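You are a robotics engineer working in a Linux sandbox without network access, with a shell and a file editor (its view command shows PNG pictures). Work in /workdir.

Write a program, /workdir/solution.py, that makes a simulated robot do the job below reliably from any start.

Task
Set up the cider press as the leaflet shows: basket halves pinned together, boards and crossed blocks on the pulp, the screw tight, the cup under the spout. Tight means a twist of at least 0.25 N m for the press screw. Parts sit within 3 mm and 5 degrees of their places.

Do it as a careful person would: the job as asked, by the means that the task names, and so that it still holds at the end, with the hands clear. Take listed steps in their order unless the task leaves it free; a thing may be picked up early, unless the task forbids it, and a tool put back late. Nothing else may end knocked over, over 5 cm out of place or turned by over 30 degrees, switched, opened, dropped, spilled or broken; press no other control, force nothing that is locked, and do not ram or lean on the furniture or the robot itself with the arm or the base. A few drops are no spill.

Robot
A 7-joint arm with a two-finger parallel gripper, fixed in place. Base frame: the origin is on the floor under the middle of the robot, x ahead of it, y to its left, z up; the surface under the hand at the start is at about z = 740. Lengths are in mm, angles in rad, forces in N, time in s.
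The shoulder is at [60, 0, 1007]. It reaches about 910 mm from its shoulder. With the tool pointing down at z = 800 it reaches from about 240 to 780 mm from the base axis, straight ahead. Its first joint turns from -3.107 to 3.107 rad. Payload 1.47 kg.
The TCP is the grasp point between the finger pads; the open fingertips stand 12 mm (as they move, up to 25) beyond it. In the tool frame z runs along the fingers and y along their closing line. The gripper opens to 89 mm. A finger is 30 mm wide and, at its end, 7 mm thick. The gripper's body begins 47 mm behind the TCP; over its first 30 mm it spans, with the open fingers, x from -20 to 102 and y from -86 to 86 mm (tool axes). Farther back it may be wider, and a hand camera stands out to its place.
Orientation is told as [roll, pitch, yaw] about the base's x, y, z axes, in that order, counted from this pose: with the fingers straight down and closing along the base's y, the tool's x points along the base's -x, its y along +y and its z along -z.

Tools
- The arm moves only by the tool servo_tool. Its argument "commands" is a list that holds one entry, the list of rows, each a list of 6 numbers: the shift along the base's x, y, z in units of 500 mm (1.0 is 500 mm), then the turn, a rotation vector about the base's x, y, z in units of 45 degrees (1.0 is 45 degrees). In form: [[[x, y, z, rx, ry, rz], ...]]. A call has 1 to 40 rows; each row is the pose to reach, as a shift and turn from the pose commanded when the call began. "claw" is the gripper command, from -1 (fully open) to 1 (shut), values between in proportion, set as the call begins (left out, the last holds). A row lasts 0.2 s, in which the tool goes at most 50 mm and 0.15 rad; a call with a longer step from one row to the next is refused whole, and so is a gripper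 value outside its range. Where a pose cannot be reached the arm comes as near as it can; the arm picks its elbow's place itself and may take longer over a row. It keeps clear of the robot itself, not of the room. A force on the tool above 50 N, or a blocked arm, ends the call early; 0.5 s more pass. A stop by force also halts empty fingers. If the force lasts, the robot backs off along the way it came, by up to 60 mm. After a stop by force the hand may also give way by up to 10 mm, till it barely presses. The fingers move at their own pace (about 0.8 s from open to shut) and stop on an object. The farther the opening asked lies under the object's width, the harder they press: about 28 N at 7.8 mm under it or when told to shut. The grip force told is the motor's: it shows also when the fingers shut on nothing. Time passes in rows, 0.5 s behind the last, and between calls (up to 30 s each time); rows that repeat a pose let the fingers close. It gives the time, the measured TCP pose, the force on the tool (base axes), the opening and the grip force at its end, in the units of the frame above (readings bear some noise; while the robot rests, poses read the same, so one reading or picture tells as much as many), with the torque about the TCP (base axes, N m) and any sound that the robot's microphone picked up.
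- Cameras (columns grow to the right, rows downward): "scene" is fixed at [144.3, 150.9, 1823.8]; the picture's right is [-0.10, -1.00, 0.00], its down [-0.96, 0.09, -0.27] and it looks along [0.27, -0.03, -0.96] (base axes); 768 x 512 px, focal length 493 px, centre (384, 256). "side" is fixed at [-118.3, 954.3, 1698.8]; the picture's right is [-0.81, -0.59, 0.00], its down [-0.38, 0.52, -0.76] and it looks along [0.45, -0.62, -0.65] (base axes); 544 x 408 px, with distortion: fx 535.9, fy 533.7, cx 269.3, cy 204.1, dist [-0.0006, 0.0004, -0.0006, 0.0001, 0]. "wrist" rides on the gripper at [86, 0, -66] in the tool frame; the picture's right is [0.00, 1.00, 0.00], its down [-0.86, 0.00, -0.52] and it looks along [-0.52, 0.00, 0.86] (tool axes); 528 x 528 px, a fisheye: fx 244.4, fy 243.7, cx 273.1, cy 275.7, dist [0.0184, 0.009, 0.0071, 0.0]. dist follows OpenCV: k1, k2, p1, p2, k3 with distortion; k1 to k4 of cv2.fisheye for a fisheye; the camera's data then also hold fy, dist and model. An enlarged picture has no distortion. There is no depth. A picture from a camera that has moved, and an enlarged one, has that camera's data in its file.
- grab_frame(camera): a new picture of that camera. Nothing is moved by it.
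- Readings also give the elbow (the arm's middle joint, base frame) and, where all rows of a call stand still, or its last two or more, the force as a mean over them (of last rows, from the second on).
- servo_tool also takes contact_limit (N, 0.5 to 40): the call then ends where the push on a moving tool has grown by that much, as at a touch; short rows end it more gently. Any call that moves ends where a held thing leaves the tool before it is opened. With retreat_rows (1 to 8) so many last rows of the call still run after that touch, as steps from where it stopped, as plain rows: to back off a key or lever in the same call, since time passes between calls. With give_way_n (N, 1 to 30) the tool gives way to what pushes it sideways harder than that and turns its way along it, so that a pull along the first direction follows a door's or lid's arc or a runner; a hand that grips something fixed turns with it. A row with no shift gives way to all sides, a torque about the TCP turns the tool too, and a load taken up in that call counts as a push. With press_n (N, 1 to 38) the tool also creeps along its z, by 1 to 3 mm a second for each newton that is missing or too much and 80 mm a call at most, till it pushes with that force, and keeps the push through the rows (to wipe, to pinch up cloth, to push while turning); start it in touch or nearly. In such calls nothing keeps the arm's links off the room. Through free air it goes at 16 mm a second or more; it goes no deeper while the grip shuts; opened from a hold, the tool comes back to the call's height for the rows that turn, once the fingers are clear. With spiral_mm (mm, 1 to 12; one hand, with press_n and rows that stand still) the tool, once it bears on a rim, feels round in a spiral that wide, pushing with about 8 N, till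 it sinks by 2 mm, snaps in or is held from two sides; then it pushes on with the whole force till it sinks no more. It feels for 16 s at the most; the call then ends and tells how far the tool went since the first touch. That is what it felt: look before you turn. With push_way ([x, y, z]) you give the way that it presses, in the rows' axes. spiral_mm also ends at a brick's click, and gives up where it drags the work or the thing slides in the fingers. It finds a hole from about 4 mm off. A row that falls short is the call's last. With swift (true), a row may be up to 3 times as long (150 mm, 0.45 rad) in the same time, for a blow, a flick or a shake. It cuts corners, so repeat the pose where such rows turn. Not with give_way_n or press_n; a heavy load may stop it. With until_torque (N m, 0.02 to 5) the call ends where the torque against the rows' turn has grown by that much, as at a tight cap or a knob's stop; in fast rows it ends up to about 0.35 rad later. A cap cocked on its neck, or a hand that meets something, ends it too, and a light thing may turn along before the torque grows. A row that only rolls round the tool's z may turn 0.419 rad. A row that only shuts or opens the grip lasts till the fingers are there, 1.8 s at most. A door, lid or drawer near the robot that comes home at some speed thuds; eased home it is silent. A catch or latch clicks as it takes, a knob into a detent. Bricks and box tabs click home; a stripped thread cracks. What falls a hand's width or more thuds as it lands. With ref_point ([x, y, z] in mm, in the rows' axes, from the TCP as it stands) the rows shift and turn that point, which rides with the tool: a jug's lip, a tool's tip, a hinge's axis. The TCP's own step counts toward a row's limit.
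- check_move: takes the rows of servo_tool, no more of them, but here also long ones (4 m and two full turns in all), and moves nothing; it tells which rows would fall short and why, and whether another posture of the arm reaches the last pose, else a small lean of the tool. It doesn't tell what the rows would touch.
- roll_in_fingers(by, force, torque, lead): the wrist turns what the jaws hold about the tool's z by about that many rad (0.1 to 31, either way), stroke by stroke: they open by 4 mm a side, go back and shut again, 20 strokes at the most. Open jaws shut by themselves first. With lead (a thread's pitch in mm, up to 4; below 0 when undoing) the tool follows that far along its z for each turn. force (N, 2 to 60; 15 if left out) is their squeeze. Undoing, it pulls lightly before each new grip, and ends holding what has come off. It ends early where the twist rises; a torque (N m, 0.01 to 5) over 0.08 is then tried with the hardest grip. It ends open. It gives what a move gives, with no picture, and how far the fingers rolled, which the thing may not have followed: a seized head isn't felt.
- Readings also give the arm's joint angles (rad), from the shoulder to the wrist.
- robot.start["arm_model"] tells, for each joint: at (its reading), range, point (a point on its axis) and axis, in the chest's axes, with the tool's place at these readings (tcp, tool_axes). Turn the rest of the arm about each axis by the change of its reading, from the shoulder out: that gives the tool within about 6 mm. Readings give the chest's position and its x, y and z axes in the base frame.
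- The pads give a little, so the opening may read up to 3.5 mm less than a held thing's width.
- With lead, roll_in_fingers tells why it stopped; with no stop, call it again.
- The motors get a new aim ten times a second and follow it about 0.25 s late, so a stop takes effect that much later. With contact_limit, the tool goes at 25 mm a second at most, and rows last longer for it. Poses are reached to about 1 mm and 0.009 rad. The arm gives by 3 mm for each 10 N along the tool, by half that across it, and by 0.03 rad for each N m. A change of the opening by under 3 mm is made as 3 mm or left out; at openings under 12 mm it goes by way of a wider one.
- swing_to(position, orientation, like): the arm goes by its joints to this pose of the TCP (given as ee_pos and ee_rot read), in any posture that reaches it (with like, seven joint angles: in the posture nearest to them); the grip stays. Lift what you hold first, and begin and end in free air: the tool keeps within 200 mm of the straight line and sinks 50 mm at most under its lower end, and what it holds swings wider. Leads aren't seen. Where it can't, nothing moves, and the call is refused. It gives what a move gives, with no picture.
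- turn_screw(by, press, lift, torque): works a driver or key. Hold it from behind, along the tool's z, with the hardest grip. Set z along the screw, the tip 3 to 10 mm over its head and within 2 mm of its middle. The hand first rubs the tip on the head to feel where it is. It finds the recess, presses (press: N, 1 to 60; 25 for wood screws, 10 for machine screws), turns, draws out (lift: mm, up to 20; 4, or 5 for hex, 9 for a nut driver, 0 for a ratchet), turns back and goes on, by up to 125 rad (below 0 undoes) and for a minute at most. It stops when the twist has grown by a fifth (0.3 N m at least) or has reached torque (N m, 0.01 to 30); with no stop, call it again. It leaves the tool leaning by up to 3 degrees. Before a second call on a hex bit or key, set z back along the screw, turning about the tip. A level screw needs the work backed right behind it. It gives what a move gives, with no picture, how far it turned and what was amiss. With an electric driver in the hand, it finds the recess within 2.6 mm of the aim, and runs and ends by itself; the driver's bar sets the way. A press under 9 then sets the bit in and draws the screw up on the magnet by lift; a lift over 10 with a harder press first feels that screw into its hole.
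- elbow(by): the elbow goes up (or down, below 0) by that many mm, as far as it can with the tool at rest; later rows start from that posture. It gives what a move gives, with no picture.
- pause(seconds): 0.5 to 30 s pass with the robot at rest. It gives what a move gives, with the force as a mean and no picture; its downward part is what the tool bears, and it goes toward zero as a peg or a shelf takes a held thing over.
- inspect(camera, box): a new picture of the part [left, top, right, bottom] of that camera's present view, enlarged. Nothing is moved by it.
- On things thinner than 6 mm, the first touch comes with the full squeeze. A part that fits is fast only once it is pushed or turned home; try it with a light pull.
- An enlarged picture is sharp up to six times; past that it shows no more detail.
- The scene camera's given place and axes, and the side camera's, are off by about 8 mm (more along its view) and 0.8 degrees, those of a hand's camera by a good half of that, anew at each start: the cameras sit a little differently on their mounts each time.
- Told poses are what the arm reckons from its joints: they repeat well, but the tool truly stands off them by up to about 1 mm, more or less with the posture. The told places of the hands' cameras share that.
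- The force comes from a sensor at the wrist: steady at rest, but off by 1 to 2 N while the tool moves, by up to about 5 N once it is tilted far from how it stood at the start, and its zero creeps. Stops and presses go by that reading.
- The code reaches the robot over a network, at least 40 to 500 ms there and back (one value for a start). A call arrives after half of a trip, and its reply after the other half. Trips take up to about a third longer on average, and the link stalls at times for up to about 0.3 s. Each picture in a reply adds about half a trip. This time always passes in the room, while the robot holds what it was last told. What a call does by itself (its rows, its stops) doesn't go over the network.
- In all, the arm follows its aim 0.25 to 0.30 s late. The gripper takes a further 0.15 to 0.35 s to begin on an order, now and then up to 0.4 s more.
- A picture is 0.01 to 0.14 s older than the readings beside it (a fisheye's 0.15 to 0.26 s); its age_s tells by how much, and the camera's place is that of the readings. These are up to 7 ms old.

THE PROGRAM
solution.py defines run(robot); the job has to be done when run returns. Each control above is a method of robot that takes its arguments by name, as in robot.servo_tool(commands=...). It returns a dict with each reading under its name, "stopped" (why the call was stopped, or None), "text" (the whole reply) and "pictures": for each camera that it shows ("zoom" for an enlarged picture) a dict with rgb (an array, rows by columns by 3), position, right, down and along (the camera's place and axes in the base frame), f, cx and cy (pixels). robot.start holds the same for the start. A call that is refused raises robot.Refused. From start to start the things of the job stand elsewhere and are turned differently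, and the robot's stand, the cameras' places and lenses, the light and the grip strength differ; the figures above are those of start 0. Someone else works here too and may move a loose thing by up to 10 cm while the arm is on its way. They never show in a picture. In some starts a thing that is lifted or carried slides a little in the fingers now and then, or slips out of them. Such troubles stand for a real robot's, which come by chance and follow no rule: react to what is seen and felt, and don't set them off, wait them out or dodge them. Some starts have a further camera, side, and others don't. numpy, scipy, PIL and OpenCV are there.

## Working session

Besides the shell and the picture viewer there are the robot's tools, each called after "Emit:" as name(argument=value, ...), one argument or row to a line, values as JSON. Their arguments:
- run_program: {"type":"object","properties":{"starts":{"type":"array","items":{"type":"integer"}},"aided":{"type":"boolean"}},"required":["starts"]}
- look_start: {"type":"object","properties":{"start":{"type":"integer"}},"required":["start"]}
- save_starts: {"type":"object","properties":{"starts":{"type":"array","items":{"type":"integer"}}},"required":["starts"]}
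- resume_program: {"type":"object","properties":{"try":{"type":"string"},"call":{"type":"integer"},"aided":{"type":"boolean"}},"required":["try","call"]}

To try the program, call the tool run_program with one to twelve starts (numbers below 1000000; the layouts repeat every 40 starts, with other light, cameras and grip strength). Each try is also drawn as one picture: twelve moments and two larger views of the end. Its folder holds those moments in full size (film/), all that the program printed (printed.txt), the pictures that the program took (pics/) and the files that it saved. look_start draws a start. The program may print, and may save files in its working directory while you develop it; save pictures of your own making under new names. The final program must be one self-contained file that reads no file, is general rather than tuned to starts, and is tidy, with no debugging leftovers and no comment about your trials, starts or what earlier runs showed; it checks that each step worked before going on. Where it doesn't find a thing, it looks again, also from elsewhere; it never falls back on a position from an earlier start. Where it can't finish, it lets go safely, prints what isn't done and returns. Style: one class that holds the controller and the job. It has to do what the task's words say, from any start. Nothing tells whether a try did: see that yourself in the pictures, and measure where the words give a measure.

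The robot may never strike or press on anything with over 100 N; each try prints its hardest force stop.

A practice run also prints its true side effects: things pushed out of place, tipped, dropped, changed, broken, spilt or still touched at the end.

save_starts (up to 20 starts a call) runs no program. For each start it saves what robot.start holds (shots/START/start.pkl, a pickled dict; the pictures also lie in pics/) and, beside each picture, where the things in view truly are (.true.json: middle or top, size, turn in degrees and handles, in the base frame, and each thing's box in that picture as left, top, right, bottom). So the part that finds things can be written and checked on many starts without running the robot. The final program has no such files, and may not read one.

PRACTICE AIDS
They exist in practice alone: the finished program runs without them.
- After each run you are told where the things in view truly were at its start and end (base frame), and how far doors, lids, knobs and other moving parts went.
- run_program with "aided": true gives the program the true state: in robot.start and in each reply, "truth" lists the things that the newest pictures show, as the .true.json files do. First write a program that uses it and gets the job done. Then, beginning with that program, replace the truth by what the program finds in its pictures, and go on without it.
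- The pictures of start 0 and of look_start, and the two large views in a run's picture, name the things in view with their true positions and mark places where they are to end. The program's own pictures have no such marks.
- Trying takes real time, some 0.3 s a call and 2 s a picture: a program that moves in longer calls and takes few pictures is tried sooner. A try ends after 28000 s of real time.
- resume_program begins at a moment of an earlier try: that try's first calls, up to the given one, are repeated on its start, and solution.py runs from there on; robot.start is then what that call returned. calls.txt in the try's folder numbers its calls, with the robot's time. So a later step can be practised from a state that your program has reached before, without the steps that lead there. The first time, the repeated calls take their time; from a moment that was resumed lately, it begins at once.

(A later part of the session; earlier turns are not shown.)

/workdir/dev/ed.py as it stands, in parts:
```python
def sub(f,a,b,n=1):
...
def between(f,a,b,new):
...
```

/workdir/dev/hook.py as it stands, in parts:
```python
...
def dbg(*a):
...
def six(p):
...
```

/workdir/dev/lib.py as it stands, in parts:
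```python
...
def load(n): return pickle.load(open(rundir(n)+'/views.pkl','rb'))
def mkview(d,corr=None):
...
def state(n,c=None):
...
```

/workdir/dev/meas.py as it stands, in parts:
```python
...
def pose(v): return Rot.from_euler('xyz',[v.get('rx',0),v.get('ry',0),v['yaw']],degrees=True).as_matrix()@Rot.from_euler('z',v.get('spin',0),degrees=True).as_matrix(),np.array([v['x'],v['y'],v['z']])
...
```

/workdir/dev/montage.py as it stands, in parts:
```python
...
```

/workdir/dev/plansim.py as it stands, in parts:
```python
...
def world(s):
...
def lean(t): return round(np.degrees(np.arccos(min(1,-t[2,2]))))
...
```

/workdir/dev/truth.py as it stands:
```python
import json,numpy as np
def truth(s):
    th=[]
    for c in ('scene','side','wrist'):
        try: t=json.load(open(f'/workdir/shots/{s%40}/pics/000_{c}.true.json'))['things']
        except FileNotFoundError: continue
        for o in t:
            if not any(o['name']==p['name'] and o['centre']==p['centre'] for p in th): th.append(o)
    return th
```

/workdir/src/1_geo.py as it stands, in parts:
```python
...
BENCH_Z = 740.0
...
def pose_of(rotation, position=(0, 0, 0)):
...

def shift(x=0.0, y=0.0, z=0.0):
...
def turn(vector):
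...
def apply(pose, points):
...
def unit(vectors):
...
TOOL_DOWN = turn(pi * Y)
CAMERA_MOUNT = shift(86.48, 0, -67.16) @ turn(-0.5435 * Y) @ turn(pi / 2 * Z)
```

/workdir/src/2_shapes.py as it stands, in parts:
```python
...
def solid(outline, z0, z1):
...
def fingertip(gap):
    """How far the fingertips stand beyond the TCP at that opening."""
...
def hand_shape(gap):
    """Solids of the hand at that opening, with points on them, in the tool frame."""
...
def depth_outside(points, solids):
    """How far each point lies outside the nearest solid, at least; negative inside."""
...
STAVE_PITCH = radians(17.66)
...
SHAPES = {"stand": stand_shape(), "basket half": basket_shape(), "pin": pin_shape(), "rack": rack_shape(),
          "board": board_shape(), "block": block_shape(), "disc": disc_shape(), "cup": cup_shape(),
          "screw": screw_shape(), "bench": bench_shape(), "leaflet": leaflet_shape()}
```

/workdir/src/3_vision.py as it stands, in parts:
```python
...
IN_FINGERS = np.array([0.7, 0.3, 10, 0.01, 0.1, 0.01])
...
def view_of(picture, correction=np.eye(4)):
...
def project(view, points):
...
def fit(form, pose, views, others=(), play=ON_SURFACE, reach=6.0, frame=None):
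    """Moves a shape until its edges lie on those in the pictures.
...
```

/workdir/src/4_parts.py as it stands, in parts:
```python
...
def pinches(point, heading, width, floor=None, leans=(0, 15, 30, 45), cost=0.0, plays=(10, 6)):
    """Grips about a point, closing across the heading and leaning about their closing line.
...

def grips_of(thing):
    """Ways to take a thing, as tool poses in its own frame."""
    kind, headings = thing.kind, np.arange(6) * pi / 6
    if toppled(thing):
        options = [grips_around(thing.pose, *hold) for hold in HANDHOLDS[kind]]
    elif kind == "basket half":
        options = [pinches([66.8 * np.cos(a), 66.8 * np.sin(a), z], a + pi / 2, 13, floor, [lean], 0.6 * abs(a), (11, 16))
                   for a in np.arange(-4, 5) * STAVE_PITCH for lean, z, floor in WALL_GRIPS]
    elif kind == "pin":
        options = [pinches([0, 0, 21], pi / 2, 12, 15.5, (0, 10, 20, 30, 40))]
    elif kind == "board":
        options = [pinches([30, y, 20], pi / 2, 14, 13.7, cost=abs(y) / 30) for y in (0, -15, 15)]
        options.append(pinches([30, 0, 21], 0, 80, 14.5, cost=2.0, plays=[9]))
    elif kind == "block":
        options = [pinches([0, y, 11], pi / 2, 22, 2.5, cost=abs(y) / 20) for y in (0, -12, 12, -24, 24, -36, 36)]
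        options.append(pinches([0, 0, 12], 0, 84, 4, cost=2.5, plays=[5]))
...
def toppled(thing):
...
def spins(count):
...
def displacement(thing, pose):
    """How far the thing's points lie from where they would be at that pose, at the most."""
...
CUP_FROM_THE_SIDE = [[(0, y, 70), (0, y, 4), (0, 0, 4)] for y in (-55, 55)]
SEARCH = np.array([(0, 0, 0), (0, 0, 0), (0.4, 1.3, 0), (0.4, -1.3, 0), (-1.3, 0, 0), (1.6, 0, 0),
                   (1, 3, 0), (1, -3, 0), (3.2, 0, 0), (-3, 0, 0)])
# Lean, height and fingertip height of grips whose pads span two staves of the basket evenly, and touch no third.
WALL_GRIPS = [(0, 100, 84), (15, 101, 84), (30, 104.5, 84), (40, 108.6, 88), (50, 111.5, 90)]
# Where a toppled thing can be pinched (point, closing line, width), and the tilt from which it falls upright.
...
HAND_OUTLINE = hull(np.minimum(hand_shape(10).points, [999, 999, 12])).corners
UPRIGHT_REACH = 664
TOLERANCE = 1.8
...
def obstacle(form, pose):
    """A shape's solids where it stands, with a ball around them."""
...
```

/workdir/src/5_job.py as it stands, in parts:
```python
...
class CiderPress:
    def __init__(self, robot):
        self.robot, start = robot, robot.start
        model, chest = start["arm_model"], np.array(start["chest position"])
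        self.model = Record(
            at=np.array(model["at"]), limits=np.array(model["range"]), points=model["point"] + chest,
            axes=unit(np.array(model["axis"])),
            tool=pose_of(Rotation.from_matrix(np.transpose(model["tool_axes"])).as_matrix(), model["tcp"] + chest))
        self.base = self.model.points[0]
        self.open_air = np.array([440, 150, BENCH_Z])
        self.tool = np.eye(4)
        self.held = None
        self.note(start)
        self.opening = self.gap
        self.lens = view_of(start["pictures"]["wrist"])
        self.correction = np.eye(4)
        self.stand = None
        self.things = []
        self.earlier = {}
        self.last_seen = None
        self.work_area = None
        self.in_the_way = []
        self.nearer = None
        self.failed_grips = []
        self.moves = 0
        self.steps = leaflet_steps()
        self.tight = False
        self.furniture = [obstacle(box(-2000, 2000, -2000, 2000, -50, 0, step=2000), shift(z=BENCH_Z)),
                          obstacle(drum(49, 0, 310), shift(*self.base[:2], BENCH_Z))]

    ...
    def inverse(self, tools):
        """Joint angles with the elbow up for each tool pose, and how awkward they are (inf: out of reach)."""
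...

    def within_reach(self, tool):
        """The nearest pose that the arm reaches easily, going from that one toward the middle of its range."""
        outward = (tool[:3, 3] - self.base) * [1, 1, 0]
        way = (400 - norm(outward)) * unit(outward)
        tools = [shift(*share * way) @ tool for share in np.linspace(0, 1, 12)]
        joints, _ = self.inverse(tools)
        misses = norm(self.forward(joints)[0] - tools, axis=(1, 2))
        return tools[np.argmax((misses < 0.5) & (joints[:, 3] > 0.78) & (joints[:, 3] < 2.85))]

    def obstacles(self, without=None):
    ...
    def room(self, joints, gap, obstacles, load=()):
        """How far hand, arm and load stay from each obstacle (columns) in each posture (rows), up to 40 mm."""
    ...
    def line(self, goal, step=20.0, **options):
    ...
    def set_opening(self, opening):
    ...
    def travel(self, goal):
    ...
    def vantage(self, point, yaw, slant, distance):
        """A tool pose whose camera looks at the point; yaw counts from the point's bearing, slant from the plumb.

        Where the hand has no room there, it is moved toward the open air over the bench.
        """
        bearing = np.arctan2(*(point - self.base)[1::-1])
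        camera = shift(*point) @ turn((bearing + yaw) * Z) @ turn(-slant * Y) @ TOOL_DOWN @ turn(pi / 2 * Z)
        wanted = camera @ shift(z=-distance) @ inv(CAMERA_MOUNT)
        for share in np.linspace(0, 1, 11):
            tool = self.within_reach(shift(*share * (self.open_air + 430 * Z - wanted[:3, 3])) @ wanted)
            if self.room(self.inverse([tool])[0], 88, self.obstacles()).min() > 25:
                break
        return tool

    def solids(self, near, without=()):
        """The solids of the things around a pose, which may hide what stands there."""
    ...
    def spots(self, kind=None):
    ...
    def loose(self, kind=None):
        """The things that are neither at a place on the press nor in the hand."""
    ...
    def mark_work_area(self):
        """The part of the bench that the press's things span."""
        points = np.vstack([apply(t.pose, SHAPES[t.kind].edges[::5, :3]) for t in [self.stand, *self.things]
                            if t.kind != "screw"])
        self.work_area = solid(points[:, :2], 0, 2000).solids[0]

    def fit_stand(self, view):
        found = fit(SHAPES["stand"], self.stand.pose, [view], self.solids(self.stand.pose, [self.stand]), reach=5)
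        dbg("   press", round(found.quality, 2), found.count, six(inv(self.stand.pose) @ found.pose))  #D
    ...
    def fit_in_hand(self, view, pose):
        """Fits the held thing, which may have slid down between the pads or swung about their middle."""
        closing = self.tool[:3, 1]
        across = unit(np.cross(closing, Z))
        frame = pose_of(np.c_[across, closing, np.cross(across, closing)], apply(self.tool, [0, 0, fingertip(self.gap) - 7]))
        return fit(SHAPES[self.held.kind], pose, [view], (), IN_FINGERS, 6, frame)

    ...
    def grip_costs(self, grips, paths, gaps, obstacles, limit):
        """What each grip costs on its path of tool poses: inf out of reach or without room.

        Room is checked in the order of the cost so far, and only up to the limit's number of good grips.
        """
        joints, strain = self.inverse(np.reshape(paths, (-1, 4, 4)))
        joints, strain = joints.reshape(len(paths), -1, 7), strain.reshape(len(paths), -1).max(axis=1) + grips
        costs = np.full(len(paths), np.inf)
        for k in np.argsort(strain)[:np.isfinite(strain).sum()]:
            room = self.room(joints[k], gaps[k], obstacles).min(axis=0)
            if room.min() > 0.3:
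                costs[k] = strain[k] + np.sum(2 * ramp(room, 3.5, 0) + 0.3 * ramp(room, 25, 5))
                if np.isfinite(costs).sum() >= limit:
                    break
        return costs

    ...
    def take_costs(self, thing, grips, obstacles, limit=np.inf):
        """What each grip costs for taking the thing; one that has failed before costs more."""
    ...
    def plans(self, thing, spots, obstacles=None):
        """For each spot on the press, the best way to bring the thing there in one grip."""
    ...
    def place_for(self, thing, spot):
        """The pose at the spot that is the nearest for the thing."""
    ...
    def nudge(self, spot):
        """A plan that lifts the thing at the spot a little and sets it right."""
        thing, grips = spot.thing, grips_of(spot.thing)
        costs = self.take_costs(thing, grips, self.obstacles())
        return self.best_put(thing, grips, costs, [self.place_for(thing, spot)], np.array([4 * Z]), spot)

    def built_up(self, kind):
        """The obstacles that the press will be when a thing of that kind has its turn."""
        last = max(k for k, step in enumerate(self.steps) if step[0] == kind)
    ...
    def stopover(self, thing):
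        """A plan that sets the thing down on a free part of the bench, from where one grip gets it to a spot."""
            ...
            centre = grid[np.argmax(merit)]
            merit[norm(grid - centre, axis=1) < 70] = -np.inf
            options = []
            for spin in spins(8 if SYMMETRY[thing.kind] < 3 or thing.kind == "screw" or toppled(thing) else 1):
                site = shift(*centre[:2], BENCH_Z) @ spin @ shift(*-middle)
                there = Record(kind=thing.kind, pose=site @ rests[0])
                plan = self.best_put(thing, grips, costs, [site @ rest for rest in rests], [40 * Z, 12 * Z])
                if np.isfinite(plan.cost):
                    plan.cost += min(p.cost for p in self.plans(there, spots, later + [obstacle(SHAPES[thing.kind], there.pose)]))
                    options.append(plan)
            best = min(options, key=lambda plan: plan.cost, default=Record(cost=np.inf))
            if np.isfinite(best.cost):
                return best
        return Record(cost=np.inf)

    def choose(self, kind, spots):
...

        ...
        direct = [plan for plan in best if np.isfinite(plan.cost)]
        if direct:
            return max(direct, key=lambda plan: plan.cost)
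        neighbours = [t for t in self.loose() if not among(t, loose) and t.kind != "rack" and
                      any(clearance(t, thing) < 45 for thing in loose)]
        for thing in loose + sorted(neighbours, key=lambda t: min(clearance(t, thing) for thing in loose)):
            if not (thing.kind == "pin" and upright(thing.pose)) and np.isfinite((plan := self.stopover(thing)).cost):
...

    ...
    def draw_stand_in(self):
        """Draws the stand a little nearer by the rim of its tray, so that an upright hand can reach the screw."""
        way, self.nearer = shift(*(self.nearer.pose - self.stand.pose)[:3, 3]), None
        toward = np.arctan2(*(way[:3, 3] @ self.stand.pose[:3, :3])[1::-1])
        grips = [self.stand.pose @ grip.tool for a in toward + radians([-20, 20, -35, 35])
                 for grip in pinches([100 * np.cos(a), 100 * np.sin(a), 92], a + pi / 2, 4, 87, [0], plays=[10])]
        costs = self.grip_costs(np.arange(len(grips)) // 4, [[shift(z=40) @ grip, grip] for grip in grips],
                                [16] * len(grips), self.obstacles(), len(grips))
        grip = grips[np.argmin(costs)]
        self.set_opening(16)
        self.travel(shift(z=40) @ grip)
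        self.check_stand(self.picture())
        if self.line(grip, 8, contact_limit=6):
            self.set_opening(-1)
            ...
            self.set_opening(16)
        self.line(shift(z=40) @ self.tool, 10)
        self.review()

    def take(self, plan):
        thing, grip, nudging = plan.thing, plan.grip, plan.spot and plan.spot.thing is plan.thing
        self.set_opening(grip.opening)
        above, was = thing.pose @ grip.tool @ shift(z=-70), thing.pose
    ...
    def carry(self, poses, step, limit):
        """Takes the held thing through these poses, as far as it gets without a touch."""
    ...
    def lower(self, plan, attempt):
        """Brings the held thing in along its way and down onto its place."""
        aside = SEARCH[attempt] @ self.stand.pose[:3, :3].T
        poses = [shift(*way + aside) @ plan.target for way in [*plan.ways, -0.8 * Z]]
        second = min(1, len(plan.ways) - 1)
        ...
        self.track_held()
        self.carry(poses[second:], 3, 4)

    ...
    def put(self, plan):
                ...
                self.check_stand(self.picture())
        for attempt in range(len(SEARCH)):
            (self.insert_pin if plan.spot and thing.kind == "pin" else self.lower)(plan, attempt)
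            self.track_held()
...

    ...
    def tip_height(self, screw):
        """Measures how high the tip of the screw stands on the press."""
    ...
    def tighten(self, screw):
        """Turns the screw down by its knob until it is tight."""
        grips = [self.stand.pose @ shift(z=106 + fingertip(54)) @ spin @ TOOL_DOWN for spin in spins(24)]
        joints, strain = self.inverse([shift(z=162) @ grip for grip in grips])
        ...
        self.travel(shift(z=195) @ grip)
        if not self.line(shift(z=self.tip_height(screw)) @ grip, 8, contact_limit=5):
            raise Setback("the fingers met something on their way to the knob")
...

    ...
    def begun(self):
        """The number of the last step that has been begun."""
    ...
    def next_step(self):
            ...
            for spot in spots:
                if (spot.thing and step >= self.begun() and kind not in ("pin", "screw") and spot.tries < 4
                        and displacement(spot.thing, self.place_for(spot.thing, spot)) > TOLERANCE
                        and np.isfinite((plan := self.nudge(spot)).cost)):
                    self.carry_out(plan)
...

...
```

View /tmp/m1.png

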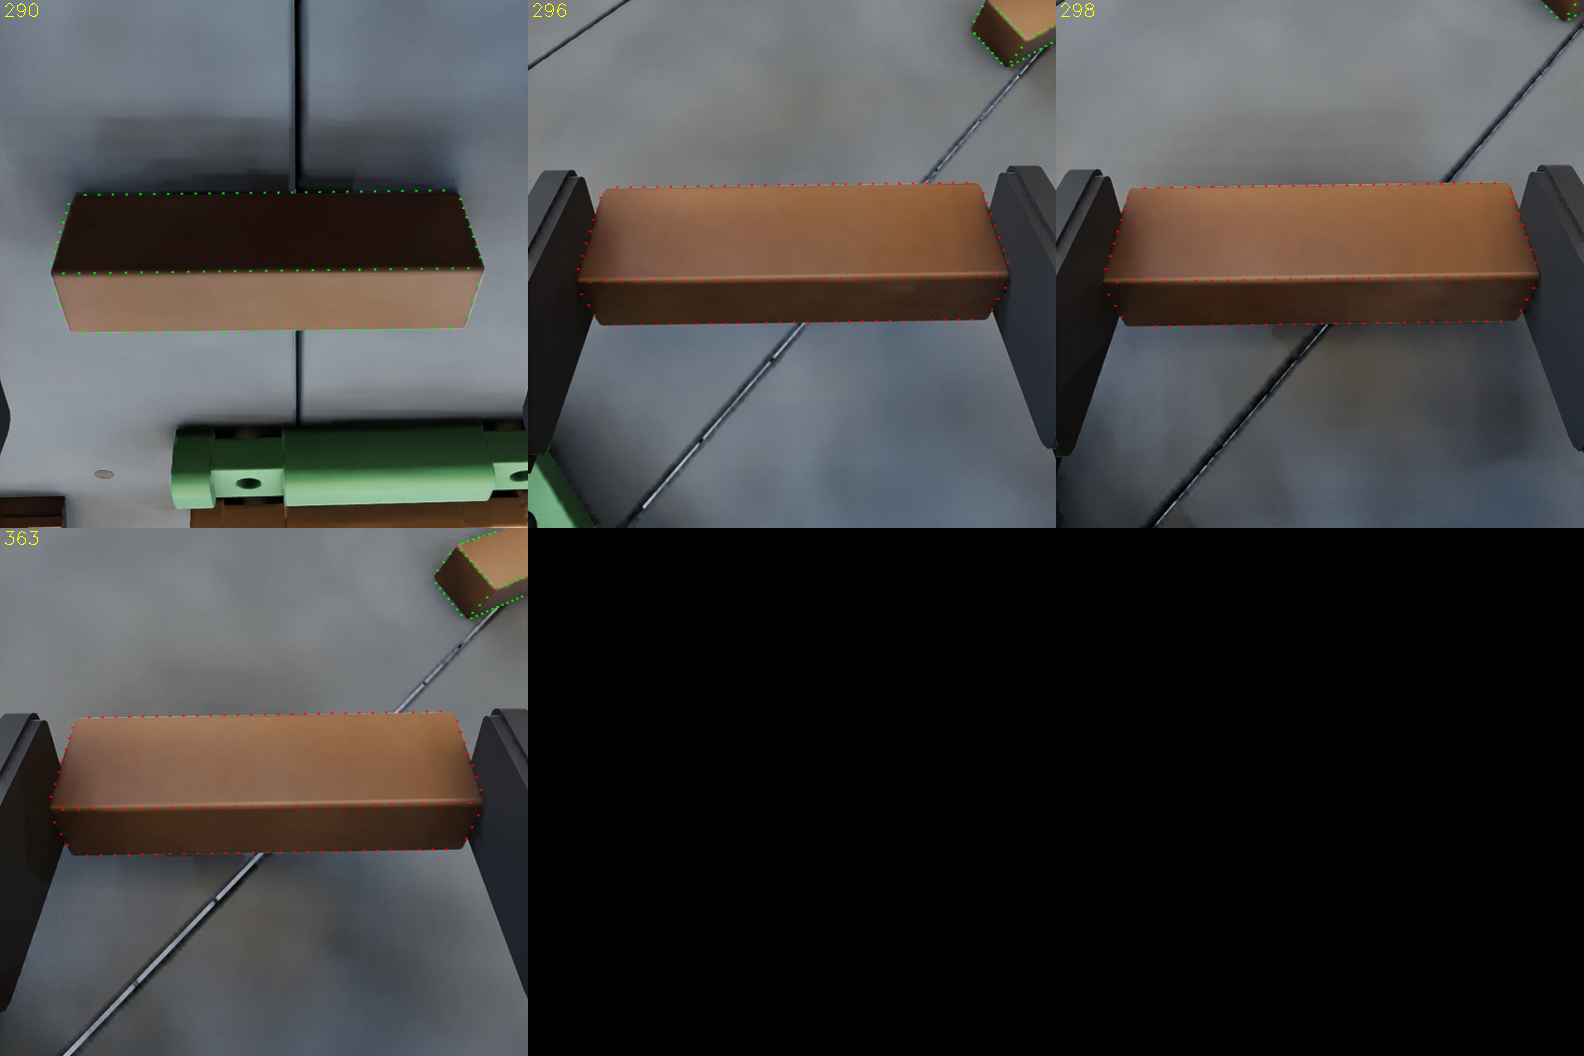

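```bash
cd /workdir; export OMP_NUM_THREADS=1; cat > /tmp/a.py <<'EOF1'
import sys; sys.path.insert(0,'/workdir/dev')
from lib import *
V=load('24_14'); job=state('24_14',280)
for c in (300,365):
    d=[x for x in V if x['call']==c][0]; v=mkview(d); tool=v.told@inv(CAMERA_MOUNT); h=hand_shape(84); P=apply(tool,h.points)
    print(c,'tool',six(tool@TOOL_DOWN)); 
    for name,sel in (('tip',h.points[:,2]>-30),('link',(h.points[:,2]<=-30)&(abs(h.points[:,0])<22)),('body',(abs(h.points[:,0])>22)&(h.points[:,0]<60)),('cam',h.points[:,0]>60)):
        k=np.argmin(P[sel,2]); print('  ',name,round(P[sel][k,2]-740,1),h.points[sel][k])
    j=job.inverse([tool])[0]; print(np.round(job.room(j,84,job.obstacles())), [t.kind for t in job.things])
    print([ (o['name'],o['centre'],o['size']) for o in d['truth'] if norm(np.array(o['centre'])-tool[:3,3])<260])
EOF1
python3 /tmp/a.py; python3 -c "
import pickle
S=pickle.load(open('/workdir/runs/024_start14/states.pkl','rb')); print(sorted(S))"; ls runs/024_start14/film
```

```text
300 tool [73.3 580.2 771.6 | 93.5 -0.0 -153.7]
   tip 11.9 [-15.   -49.    13.91]
   link 34.6 [-21. -47. -47.]
   body 23.8 [-58. -22. -95.]
   cam 121.4 [ 70. -16. -60.]
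[[12. 40. 40. 40. 40. 40. 40. 40. 40. 40. 15. 40. 40. 40. 40. 40. 40. 40. 40. -5.]] ['basket half', 'board', 'cup', 'block', 'block', 'block', 'rack', 'basket half', 'board', 'disc', 'pin', 'pin', 'screw', 'block']
[('pressing block', [10.0, 470.0, 750.0], [22.0, 84.0, 20.0]), ('pressing block', [79.0, 580.0, 759.0], [22.0, 84.0, 20.0]), ('pressing block', [186.0, 464.0, 750.0], [22.0, 84.0, 20.0]), ('juice cup', [281.0, 489.0, 766.0], [56.0, 55.0, 52.0]), ('short green log', [-4.0, 612.0, 750.0], [130.0, 20.0, 20.0]), ('short plain log', [-39.0, 647.0, 750.0], [130.0, 20.0, 20.0])]
365 tool [67.3 583.1 776.6 | 94.5 -13.9 -143.4]
   tip 7.5 [-15.   -49.    13.91]
   link 23.9 [-13.   -76.   -38.09]
   body 16.8 [-58. -22. -95.]
   cam 119.4 [ 70. -16. -60.]
[[ 8. 40. 40. 40. 40. 40. 40. 40. 40. 40. 18. 40. 40. 40. 40. 40. 40. 40. 40.  5.]] ['basket half', 'board', 'cup', 'block', 'block', 'block', 'rack', 'basket half', 'board', 'disc', 'pin', 'pin', 'screw', 'block']
[('pressing block', [10.0, 470.0, 750.0], [22.0, 84.0, 20.0]), ('pressing block', [78.0, 580.0, 761.0], [22.0, 84.0, 20.0]), ('pressing block', [186.0, 464.0, 750.0], [22.0, 84.0, 20.0]), ('juice cup', [281.0, 489.0, 766.0], [56.0, 55.0, 52.0]), ('short green log', [-5.0, 614.0, 750.0], [130.0, 20.0, 20.0]), ('short plain log', [-39.0, 647.0, 750.0], [130.0, 20.0, 20.0])]
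[38, 66, 97, 126, 155, 180, 200, 227, 247, 280, 349, 383, 409, 433, 457, 486, 510, 530, 565, 579, 603]
00_0s.png
01_40s.png
02_96s.png
03_138s.png
04_201s.png
05_286s.png
06_354s.png
07_493s.png
08_685s.png
09_857s.png
10_1007s.png
11_1226s.png
```

```bash
cd /workdir; export OMP_NUM_THREADS=1; cat > /tmp/a.py <<'EOF1'
import sys; sys.path.insert(0,'/workdir/dev')
from plansim import *
import collections
H=collections.defaultdict(list)
for s in range(40):
    job=world(s); job.mark_work_area(); T=truth(s); ds=[]
    for o in T:
        if o['name'] in NAMES: continue
        c=np.array(o['centre'] if 'centre' in o else o.get('top')); sz=o.get('size',[0,0,0])
        y=radians(o.get('yaw',0)); pts=np.array([c+turn(y*Z)[:3,:3]@[a*sz[0]/2,b*sz[1]/2,0] for a in(-1,0,1) for b in (-1,0,1)])
        d=depth_outside(pts,[job.work_area]).min(); H[o['name']].append((c[2]+sz[2]/2-740,d)); 
        if 'leaf' not in o['name']: ds.append(round(d))
    print(s,sorted(ds)[:3],end='; ')
print()
for k,v in H.items(): v=np.array(v); print(k,len(v),'top',v[:,0].min(),v[:,0].max(),'dist',v[:,1].min().round(),np.median(v[:,1]).round())
EOF1
python3 /tmp/a.py
```

```text
0 []; 1 []; 2 [18, 68]; 3 []; 4 [27, 76]; 5 []; 6 []; 7 []; 8 [19, 69]; 9 [45, 94]; 10 []; 11 []; 12 []; 13 []; 14 []; 15 [22]; 16 []; 17 []; 18 []; 19 []; 20 []; 21 []; 22 [48, 97]; 23 []; 24 []; 25 [23]; 26 []; 27 [39, 87]; 28 []; 29 []; 30 [46, 96]; 31 [27]; 32 []; 33 []; 34 []; 35 [38, 85]; 36 []; 37 []; 38 []; 39 []; 
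short green log 11 top 20.0 20.0 dist 18.0 27.0
short plain log 8 top 20.0 20.0 dist 68.0 86.0
leaflet 1 top 265.5 265.5 dist 22.0 22.0
```

```bash
cd /workdir; export OMP_NUM_THREADS=1; cat > /tmp/a.py <<'EOF1'
import sys; sys.path.insert(0,'/workdir/dev')
from plansim import *
ims=[]
for s in (14,2,27,32):
    job=world(s); job.mark_work_area(); st=pickle.load(open(f'/workdir/shots/{s}/start.pkl','rb')); v=view_of(st['pictures']['scene']); im=st['pictures']['scene']['rgb'][:,:,::-1].copy()
    g=np.array([[x,y,750] for x in range(-400,900,8) for y in range(-600,1100,8)]); d=depth_outside(g,[job.work_area]); g=g[abs(d)<3]; g[:,2]=740
    for p in project(v,g): cv2.circle(im,(int(p[0]),int(p[1])),1,(0,0,255),-1)
    ims.append(im)
cv2.imwrite('/tmp/m1.png',np.vstack([np.hstack(ims[:2]),np.hstack(ims[2:])]))
EOF1
python3 /tmp/a.py
```

```text
(no output)
```

View /tmp/m1.png

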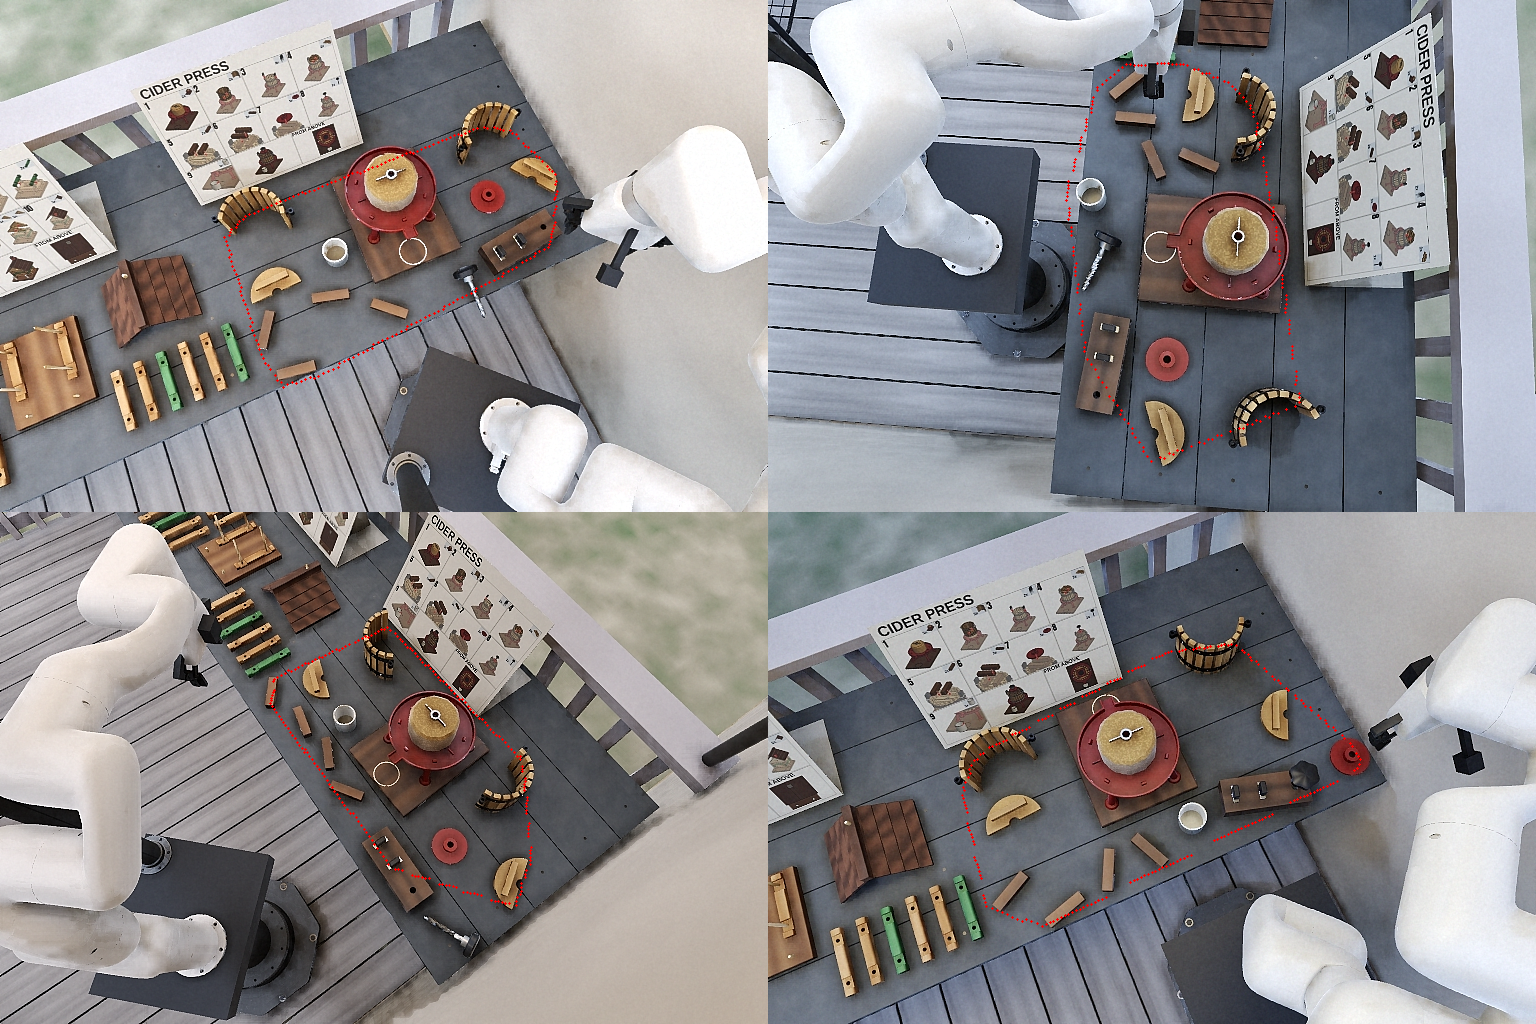

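```bash
cd /workdir
cd dev; python3 - <<'EOF1'
from ed import *
# foreign things
sub('5','''        self.work_area = None
        self.in_the_way''','''        self.work_area = None
        self.border = None
        self.in_the_way''')
sub('5','''        """The part of the bench that the press's things span."""
''','''        """The part of the bench that the press's things span, and the border beyond which other things lie."""
''')
sub('5','''        self.work_area = solid(points[:, :2], 0, 2000).solids[0]
''','''        self.work_area = solid(points[:, :2], 0, 2000).solids[0]
        left = np.cross(Z, self.ahead)
        self.border = np.r_[left, -10 - (points @ left).max()]
''')
sub('5','''        joints, strain = self.inverse(np.reshape(paths, (-1, 4, 4)))
        joints, strain = joints.reshape(len(paths), -1, 7), strain.reshape(len(paths), -1).max(axis=1) + grips
''','''        joints, strain = self.inverse(np.reshape(paths, (-1, 4, 4)))
        joints, strain = joints.reshape(len(paths), -1, 7), strain.reshape(len(paths), -1).max(axis=1) + grips
        body = np.array(paths) @ HAND_BODY.T
        strain += 4 * ((self.border @ body > 0) & (body[..., 2, :] < BENCH_Z + 80)).any(axis=(1, 2))
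''')
sub('4','''UPRIGHT_REACH = 664''','''HAND_BODY = np.array([[*corner, 1] for corner in HAND_OUTLINE if corner[2] < -30])
UPRIGHT_REACH = 645''')
# tightening
between('5','''        grips = [self.stand.pose @ shift(z=106 + fingertip(54))''','''        if not self.line(shift(z=self.tip_height(screw))''','''        axis = self.stand.pose[:3, 3]
        grip = shift(*axis + (106 + fingertip(54)) * Z) @ turn((self.bearing(axis) + pi) * Z) @ TOOL_DOWN
        above = self.within_reach(shift(z=195) @ grip)
        self.set_opening(74)
        self.travel(above)
''')
sub('5','''        self.line(shift(z=40) @ self.tool, 10)
        self.tight =''','''        self.set_opening(74)
        self.line(pose_of(grip[:3, :3], self.tool[:3, 3]), contact_limit=10)
        self.line(above, 10)
        self.tight =''')
sub('5','''    def within_reach(self, tool):''','''    def bearing(self, point):
        return np.arctan2(*(point - self.base)[1::-1])

    def within_reach(self, tool):''')
sub('5','''        bearing = np.arctan2(*(point - self.base)[1::-1])
        camera = shift(*point) @ turn((bearing + yaw) * Z) @''','''        camera = shift(*point) @ turn((self.bearing(point) + yaw) * Z) @''')
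EOF1
grep -n "def between" -A12 ed.py; grep -n "def tighten" -A26 ../src/5_job.py
```

```text
6:def between(f,a,b,new):
7-    "replace from the start of a up to (not including) b"
8-    f={'1':'1_geo','2':'2_shapes','3':'3_vision','4':'4_parts','5':'5_job'}.get(f,f); f=f if '/' in f else f'/workdir/src/{f}.py'
9-    s=open(f).read(); assert s.count(a)==1,(a,s.count(a)); i=s.index(a); j=s.index(b,i+1)
10-    open(f,'w').write(s[:i]+new+s[j:])
938:    def tighten(self, screw):
939-        """Turns the screw down by its knob until it is tight."""
940-        axis = self.stand.pose[:3, 3]
941-        grip = shift(*axis + (106 + fingertip(54)) * Z) @ turn((self.bearing(axis) + pi) * Z) @ TOOL_DOWN
942-        above = self.within_reach(shift(z=195) @ grip)
943-        self.set_opening(74)
944-        self.travel(above)
945-        if not self.line(shift(z=self.tip_height(screw)) @ grip, 8, contact_limit=5):
946-            raise Setback("the fingers met something on their way to the knob")
947-        for _ in range(4):
948-            reply = self.note(self.robot.roll_in_fingers(by=31, force=20, torque=0.5, lead=3))
949-            dbg("   roll", reply["stopped"], reply["fingers rolled"], reply["ee_pos"])  #D
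950-            self.opening = self.gap
951-            if reply["stopped"]:
952-                break
953-        self.set_opening(74)
954-        self.line(pose_of(grip[:3, :3], self.tool[:3, 3]), contact_limit=10)
955-        self.line(above, 10)
956-        self.tight = "torque" in str(reply["stopped"]) and self.tip_height(screw) < TIGHT_TIP + 4
957-        if not self.tight:
958-            raise Setback("the screw did not come tight")
959-        self.review()
960-
961-    def let_go(self):
962-        """Lowers the held thing until it touches, and opens the hand."""
963-        thing = self.held
964-        self.carry([shift(z=BENCH_Z - 2 - extent(thing)[:, 2].min()) @ thing.pose], 5, 4)
```

```bash
cd /workdir/dev; python3 - <<'EOF1'
from ed import *
sub('4','''SEARCH = np.array([(0, 0, 0), (0, 0, 0), (0.4, 1.3, 0), (0.4, -1.3, 0), (-1.3, 0, 0), (1.6, 0, 0),
                   (1, 3, 0), (1, -3, 0), (3.2, 0, 0), (-3, 0, 0)])''','''SEARCH = np.array([(0, 0, 0), (0, 0, 0), (1.8, 0, 0), (-1.5, 0, 0), (0.4, 1.4, 0), (0.4, -1.4, 0),
                   (3.4, 0, 0), (-3, 0, 0), (1, 3, 0), (1, -3, 0)])''')
sub('4','''# Lean, height and fingertip height of grips whose pads span two staves of the basket evenly, and touch no third.
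WALL_GRIPS = [(0, 100, 84), (15, 101, 84), (30, 104.5, 84), (40, 108.6, 88), (50, 111.5, 90)]''',
'''# Lean, height, fingertip height and cost of grips whose pads span two staves of the basket, and touch no third.
# In the last two a half hangs askew.
WALL_GRIPS = [(0, 100, 84, 0), (15, 101, 84, 0), (30, 104.5, 84, 0), (40, 108.6, 88, 2), (50, 111.5, 90, 4)]''')
sub('4','''        options = [pinches([66.8 * np.cos(a), 66.8 * np.sin(a), z], a + pi / 2, 13, floor, [lean], 0.6 * abs(a), (11, 16))
                   for a in np.arange(-4, 5) * STAVE_PITCH for lean, z, floor in WALL_GRIPS]''',
'''        options = [pinches(apply(turn(a * Z), [66.8, 0, z]), a + pi / 2, 13, floor, [lean], cost + 0.6 * abs(a), (11, 16))
                   for a in np.arange(-4, 5) * STAVE_PITCH for lean, z, floor, cost in WALL_GRIPS]''')
sub('4','''def grips_of(thing):
    """Ways to take a thing, as tool poses in its own frame."""''','''def grips_of(thing, anyhow=False):
    """Ways to take a thing, as tool poses in its own frame: the exact ones, or any that hold it."""''')
sub('4','''    if toppled(thing):
        options = [grips_around''','''    if anyhow or toppled(thing):
        options = [grips_around''')
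sub('5','''        aside = SEARCH[attempt] @ self.stand.pose[:3, :3].T
''','''        aside = (self.stand.pose @ plan.spot.pose)[:3, :3] @ SEARCH[attempt] if plan.spot else 0
''')
sub('5','''        self.carry(poses[second:], 3, 4)''','''        self.carry(poses[second:], 2, 3.5)''')
sub('5','''        for attempt in range(len(SEARCH)):
            (self.insert_pin if plan.spot and thing.kind == "pin" else self.lower)(plan, attempt)''',
'''        inserting = plan.spot and thing.kind == "pin" and not plan.nudging
        for attempt in range(len(SEARCH) if plan.spot else 2):
            (self.insert_pin if inserting else self.lower)(plan, attempt)''')
sub('5','''        thing, grip, nudging = plan.thing, plan.grip, plan.spot and plan.spot.thing is plan.thing
''','''        thing, grip = plan.thing, plan.grip
        nudging = plan.nudging = plan.spot and plan.spot.thing is thing
''')
sub('5','''                if (spot.thing and step >= self.begun() and kind not in ("pin", "screw") and spot.tries < 4
                        and displacement(spot.thing, self.place_for(spot.thing, spot)) > TOLERANCE
''','''                if (spot.thing and step >= self.begun() and kind != "screw" and spot.tries < 4
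                        and displacement(spot.thing, self.place_for(spot.thing, spot)) > TOLERANCE + 0.6 * (kind == "pin")
''')
sub('5','''        return fit(SHAPES[self.held.kind], pose, [view], (), IN_FINGERS, 6, frame)''',
'''        play = IN_FINGERS * [1, 1, 1, 3, 1, 2] if self.held.kind == "basket half" else IN_FINGERS
        return fit(SHAPES[self.held.kind], pose, [view], (), play, 6, frame)''')
sub('5','''        costs = self.take_costs(thing, grips, self.obstacles())
        points = apply(rests[0]''','''        costs = self.take_costs(thing, grips, self.obstacles())
        if np.isinf(costs.min()) and not toppled(thing):
            grips = grips_of(thing, anyhow=True)
            costs = self.take_costs(thing, grips, self.obstacles())
        points = apply(rests[0]''')
sub('5','''                    plan.cost += min(p.cost for p in self.plans(there, spots, later + [obstacle(SHAPES[thing.kind], there.pose)]))
''','''                    onward = self.plans(there, spots, later + [obstacle(SHAPES[thing.kind], there.pose)])
                    plan.onward = min(option.cost for option in onward)
                    plan.cost += plan.onward
''')
sub('5','''        if direct:
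            return max(direct, key=lambda plan: plan.cost)
''','''        if direct:
            plan = max(direct, key=lambda plan: plan.cost)
            detour = self.stopover(plan.thing) if kind == "basket half" and plan.grip.cost > 2.5 else Record(cost=np.inf)
            return detour if np.isfinite(detour.cost) and detour.onward < plan.cost - 1.5 else plan
''')
between('5','''        way, self.nearer = shift(*(self.nearer.pose''','''        self.set_opening(16)
        self.travel(shift(z=40) @ grip)''','''        way, self.nearer = shift(*(self.nearer.pose - self.stand.pose)[:3, 3]), None
        toward = np.arctan2(*(way[:3, 3] @ self.stand.pose[:3, :3])[1::-1])
        grips = [self.stand.pose @ turn(a * Z) @ shift(100.3, 0, 91) @ turn(0.3 * Y) @ grip.tool
                 for a in toward + radians([0, -20, 20, -35, 35]) for grip in pinches(0 * Z, pi / 2, 4, -3, [0], plays=[10])]
        costs = self.grip_costs(np.arange(len(grips)) / 4, [[shift(z=40) @ grip, grip] for grip in grips],
                                [16] * len(grips), self.obstacles(), len(grips))
        dbg("   pull", costs)  #D
        if np.isinf(costs.min()):
            return
        grip = grips[np.argmin(costs)]
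''')
EOF1
export OMP_NUM_THREADS=1; cat > /tmp/a.py <<'EOF1'
import sys; sys.path.insert(0,'/workdir/dev')
from plansim import *
lib.VERBOSE=True
for s in (27,12,23):
    job=world(s); job.ahead=job.stand.pose[:3,0]*np.sign(job.stand.pose[:3,0]@(job.stand.pose[:3,3]-job.base)); job.open_air=job.stand.pose[:3,3]-100*job.ahead; job.mark_work_area()
    inward=(job.base-job.stand.pose[:3,3])*[1,1,0]; job.nearer=Record(kind='stand',pose=shift(*46*unit(inward))@job.stand.pose)
    def stop(*a): raise KeyError
    job.set_opening=stop
    try: job.draw_stand_in()
    except KeyError: pass
EOF1
python3 /tmp/a.py
```

```text
   pull [ inf  inf 1.8  2.05 1.32 1.57 1.8  2.73 2.98 2.55]
   pull [ inf  inf  inf  inf 1.37 1.61 1.8  2.89 3.14 2.55]
   pull [ inf  inf  inf  inf 1.38 1.62 1.8  2.93 3.18 2.55]
```

```bash
cd /workdir; export OMP_NUM_THREADS=1; cat > /tmp/a.py <<'EOF1'
import sys; sys.path.insert(0,'/workdir/dev')
from plansim import *
job=state('24_32',None); job.mark_work_area(); job.failed_grips=[]
cup=job.loose('cup')[0]; G=grips_of(cup); costs=job.take_costs(cup,G,job.obstacles())
import collections
print('take',collections.Counter((lean(g.tool),g.width,bool(np.isfinite(c))) for g,c in zip(G,costs)))
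spot=job.spots('cup')[0]; names=['floor','col','wall','leaf','leaf2','stand']+[x.kind for x in job.things if x is not cup]; obs=job.obstacles(cup)
print(six(job.stand.pose), norm((job.stand.pose[:3,3]-job.base)[:2]))
res=[]
# all grips at one heading, all spins
for gi,g in enumerate(G):
    if not np.isfinite(costs[gi]): continue
    if any(norm((spin@g.tool)-h.tool)<.01 for h in [G[k] for k in {r[1] for r in res}] for spin in spins(12)): continue
    T=[job.stand.pose@spot.pose@s@g.tool for s in spins(12)]
    j,s=job.inverse(T)
    for n in range(12):
        if np.isfinite(s[n]):
            r=job.room(j[n:n+1],g.opening-3,obs)[0]; res.append((r.min(),gi,n,r))
res.sort(key=lambda r:-r[0])
for m,gi,n,r in res[:8]:
    T=spot.pose@spins(12)[n]@G[gi].tool; print(round(m,1),lean(T),G[gi].width,'tcp',np.round(T[:3,3]),'z',np.round(T[:3,2],2),'x',np.round(T[:3,0],2),{a:round(v) for a,v in zip(names,r) if v<12})
EOF1
python3 /tmp/a.py
```

```text
take Counter({(35, 8, False): 48, (20, 8, False): 26, (20, 8, True): 22, (30, 56, False): 20, (0, 8, True): 19, (15, 56, False): 15, (15, 56, True): 9, (0, 56, True): 8, (0, 8, False): 5, (0, 56, False): 4, (30, 56, True): 4})
[529.8 123.4 740.0 | 0.0 0.0 -0.3] 485.658222291323
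-2.3 20 8 tcp [128. -24.  76.] z [-0.3   0.17 -0.94] x [ 0.81 -0.47 -0.34] {'stand': -2, 'screw': 2}
-2.7 20 8 tcp [128.  24.  76.] z [-0.3  -0.17 -0.94] x [ 0.81  0.47 -0.34] {'stand': -2, 'screw': -3}
-2.9 30 56 tcp [137.  -4.  64.] z [-0.25  0.43 -0.87] x [ 0.43 -0.75 -0.5 ] {'stand': -3, 'screw': 10}
-2.9 30 56 tcp [137.  -4.  64.] z [-0.25  0.43 -0.87] x [-0.43  0.75  0.5 ] {'stand': -3, 'screw': 10}
-4.2 20 8 tcp [159.  -6.  76.] z [ 0.    0.34 -0.94] x [0.   0.94 0.34] {'stand': 7, 'disc': 7, 'screw': -4}
-4.2 20 8 tcp [159.   6.  76.] z [-0.   -0.34 -0.94] x [-0.   -0.94  0.34] {'stand': 7, 'screw': -4}
-4.2 20 8 tcp [159.  -6.  76.] z [ 0.    0.34 -0.94] x [-0.   -0.94 -0.34] {'stand': 7, 'disc': 7, 'screw': -4}
-4.2 20 8 tcp [159.   6.  76.] z [-0.   -0.34 -0.94] x [ 0.    0.94 -0.34] {'stand': 7, 'screw': -4}
```

```bash
cd /workdir; export OMP_NUM_THREADS=1; cat > /tmp/a.py <<'EOF1'
import sys; sys.path.insert(0,'/workdir/dev')
from plansim import *
job=state('24_32',None); job.mark_work_area(); job.failed_grips=[]
cup=job.loose('cup')[0]
spot=job.spots('cup')[0]; names=['floor','col','wall','leaf','leaf2','stand']+[x.kind for x in job.things if x is not cup]; obs=job.obstacles(cup)
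own=[obstacle(SHAPES['cup'],job.stand.pose@spot.pose)]
res=[]
G=[(('body',z,play),g) for z in (30,40,46) for play in (6,) for g in pinches([0,0,z],0,56,leans=(15,30,40,50,60,75),plays=[play])]
G+=[(('wall',z,fl),g) for z,fl in ((44,32),(48,32),(50,34)) for g in pinches([24,0,z],pi/2,8,fl,(10,20,27,33),1.0,[8])]
for tag,g in G:
    T=[job.stand.pose@spot.pose@s@g.tool for s in spins(24)]
    j,s=job.inverse(T); ok=np.flatnonzero(np.isfinite(s))
    if not len(ok): continue
    R=job.room(j[ok],g.opening-3,obs); O=job.room(j[ok[:1]],g.opening,own).min()
    n=np.argmax(R.min(axis=1)); res.append((R[n].min(),tag,g,ok[n],R[n],O))
res.sort(key=lambda r:-r[0])
for m,tag,g,n,r,O in res[:24]:
    T=spot.pose@spins(24)[n]@g.tool; print(round(m,1),tag,lean(T),'own',round(O,1),'tcp',np.round(T[:3,3]),'z',np.round(T[:3,2],2),'x',np.round(T[:3,0],2),{a:round(v) for a,v in zip(names,r) if v<12})
EOF1
python3 /tmp/a.py
```

```text
12.4 ('wall', 44, 32) 33 own 0.1 tcp [161.   2.  77.] z [-0.27  0.47 -0.84] x [ 0.42 -0.73 -0.54] {}
12.4 ('wall', 44, 32) 33 own 0.1 tcp [161.   2.  77.] z [-0.27  0.47 -0.84] x [-0.42  0.73  0.54] {}
11.0 ('wall', 50, 34) 33 own 0.8 tcp [160.   5.  79.] z [-0.27  0.47 -0.84] x [ 0.42 -0.73 -0.54] {'stand': 11}
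11.0 ('wall', 50, 34) 33 own 0.8 tcp [160.   5.  79.] z [-0.27  0.47 -0.84] x [-0.42  0.73  0.54] {'stand': 11}
10.2 ('wall', 48, 32) 33 own -0.3 tcp [160.   5.  77.] z [-0.27  0.47 -0.84] x [ 0.42 -0.73 -0.54] {'stand': 10}
10.2 ('wall', 48, 32) 33 own -0.3 tcp [160.   5.  77.] z [-0.27  0.47 -0.84] x [-0.42  0.73  0.54] {'stand': 10}
10.0 ('wall', 44, 32) 27 own -0.1 tcp [160.  -2.  77.] z [-0.12  0.44 -0.89] x [ 0.23 -0.86 -0.45] {'stand': 10, 'screw': 12}
10.0 ('wall', 44, 32) 27 own -0.1 tcp [160.  -2.  77.] z [-0.12  0.44 -0.89] x [-0.23  0.86  0.45] {'stand': 10}
9.2 ('wall', 50, 34) 27 own 0.8 tcp [160.  -0.  79.] z [-0.12  0.44 -0.89] x [ 0.23 -0.86 -0.45] {'stand': 9, 'screw': 11}
9.2 ('wall', 50, 34) 27 own 0.8 tcp [160.  -0.  79.] z [-0.12  0.44 -0.89] x [-0.23  0.86  0.45] {'stand': 9, 'screw': 11}
9.2 ('wall', 48, 32) 27 own 0.4 tcp [160.  -0.  77.] z [-0.12  0.44 -0.89] x [ 0.23 -0.86 -0.45] {'stand': 9, 'block': 12, 'screw': 11}
9.2 ('wall', 48, 32) 27 own 0.4 tcp [160.  -0.  77.] z [-0.12  0.44 -0.89] x [-0.23  0.86  0.45] {'stand': 9, 'block': 12, 'screw': 11}
4.8 ('wall', 50, 34) 10 own 1.3 tcp [153. -16.  77.] z [-0.12 -0.12 -0.98] x [-0.7  -0.7   0.17] {'stand': 5, 'screw': 5}
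4.8 ('wall', 50, 34) 10 own 1.3 tcp [153. -16.  77.] z [-0.12 -0.12 -0.98] x [ 0.7   0.7  -0.17] {'stand': 5, 'screw': 5}
4.2 ('wall', 44, 32) 10 own 1.7 tcp [149. -19.  75.] z [-0.15 -0.09 -0.98] x [ 0.85  0.49 -0.17] {'stand': 5, 'screw': 4}
4.0 ('wall', 48, 32) 10 own 1.3 tcp [149. -20.  75.] z [-0.15 -0.09 -0.98] x [ 0.85  0.49 -0.17] {'stand': 4, 'screw': 4}
4.0 ('wall', 50, 34) 10 own 1.3 tcp [149.  20.  77.] z [-0.15  0.09 -0.98] x [ 0.85 -0.49 -0.17] {'stand': 4, 'screw': 4}
3.6 ('wall', 50, 34) 10 own 1.3 tcp [153.  16.  77.] z [-0.12  0.12 -0.98] x [-0.7   0.7   0.17] {'stand': 5, 'screw': 4}
3.2 ('wall', 48, 32) 10 own 1.3 tcp [153. -16.  75.] z [-0.12 -0.12 -0.98] x [-0.7  -0.7   0.17] {'stand': 5, 'screw': 3}
3.1 ('wall', 44, 32) 10 own 1.7 tcp [154. -15.  75.] z [-0.12 -0.12 -0.98] x [-0.7  -0.7   0.17] {'stand': 5, 'screw': 3}
2.6 ('wall', 48, 32) 10 own 1.3 tcp [149.  20.  75.] z [-0.15  0.09 -0.98] x [ 0.85 -0.49 -0.17] {'stand': 4, 'screw': 3}
2.6 ('wall', 44, 32) 10 own 1.7 tcp [144.  22.  75.] z [-0.17  0.04 -0.98] x [ 0.95 -0.25 -0.17] {'stand': 3, 'screw': 3}
1.9 ('wall', 48, 32) 10 own 1.3 tcp [153.  16.  75.] z [-0.12  0.12 -0.98] x [-0.7   0.7   0.17] {'stand': 5, 'screw': 2}
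1.8 ('wall', 44, 32) 10 own 1.7 tcp [154.  15.  75.] z [-0.12  0.12 -0.98] x [-0.7   0.7   0.17] {'stand': 5, 'screw': 2}
```

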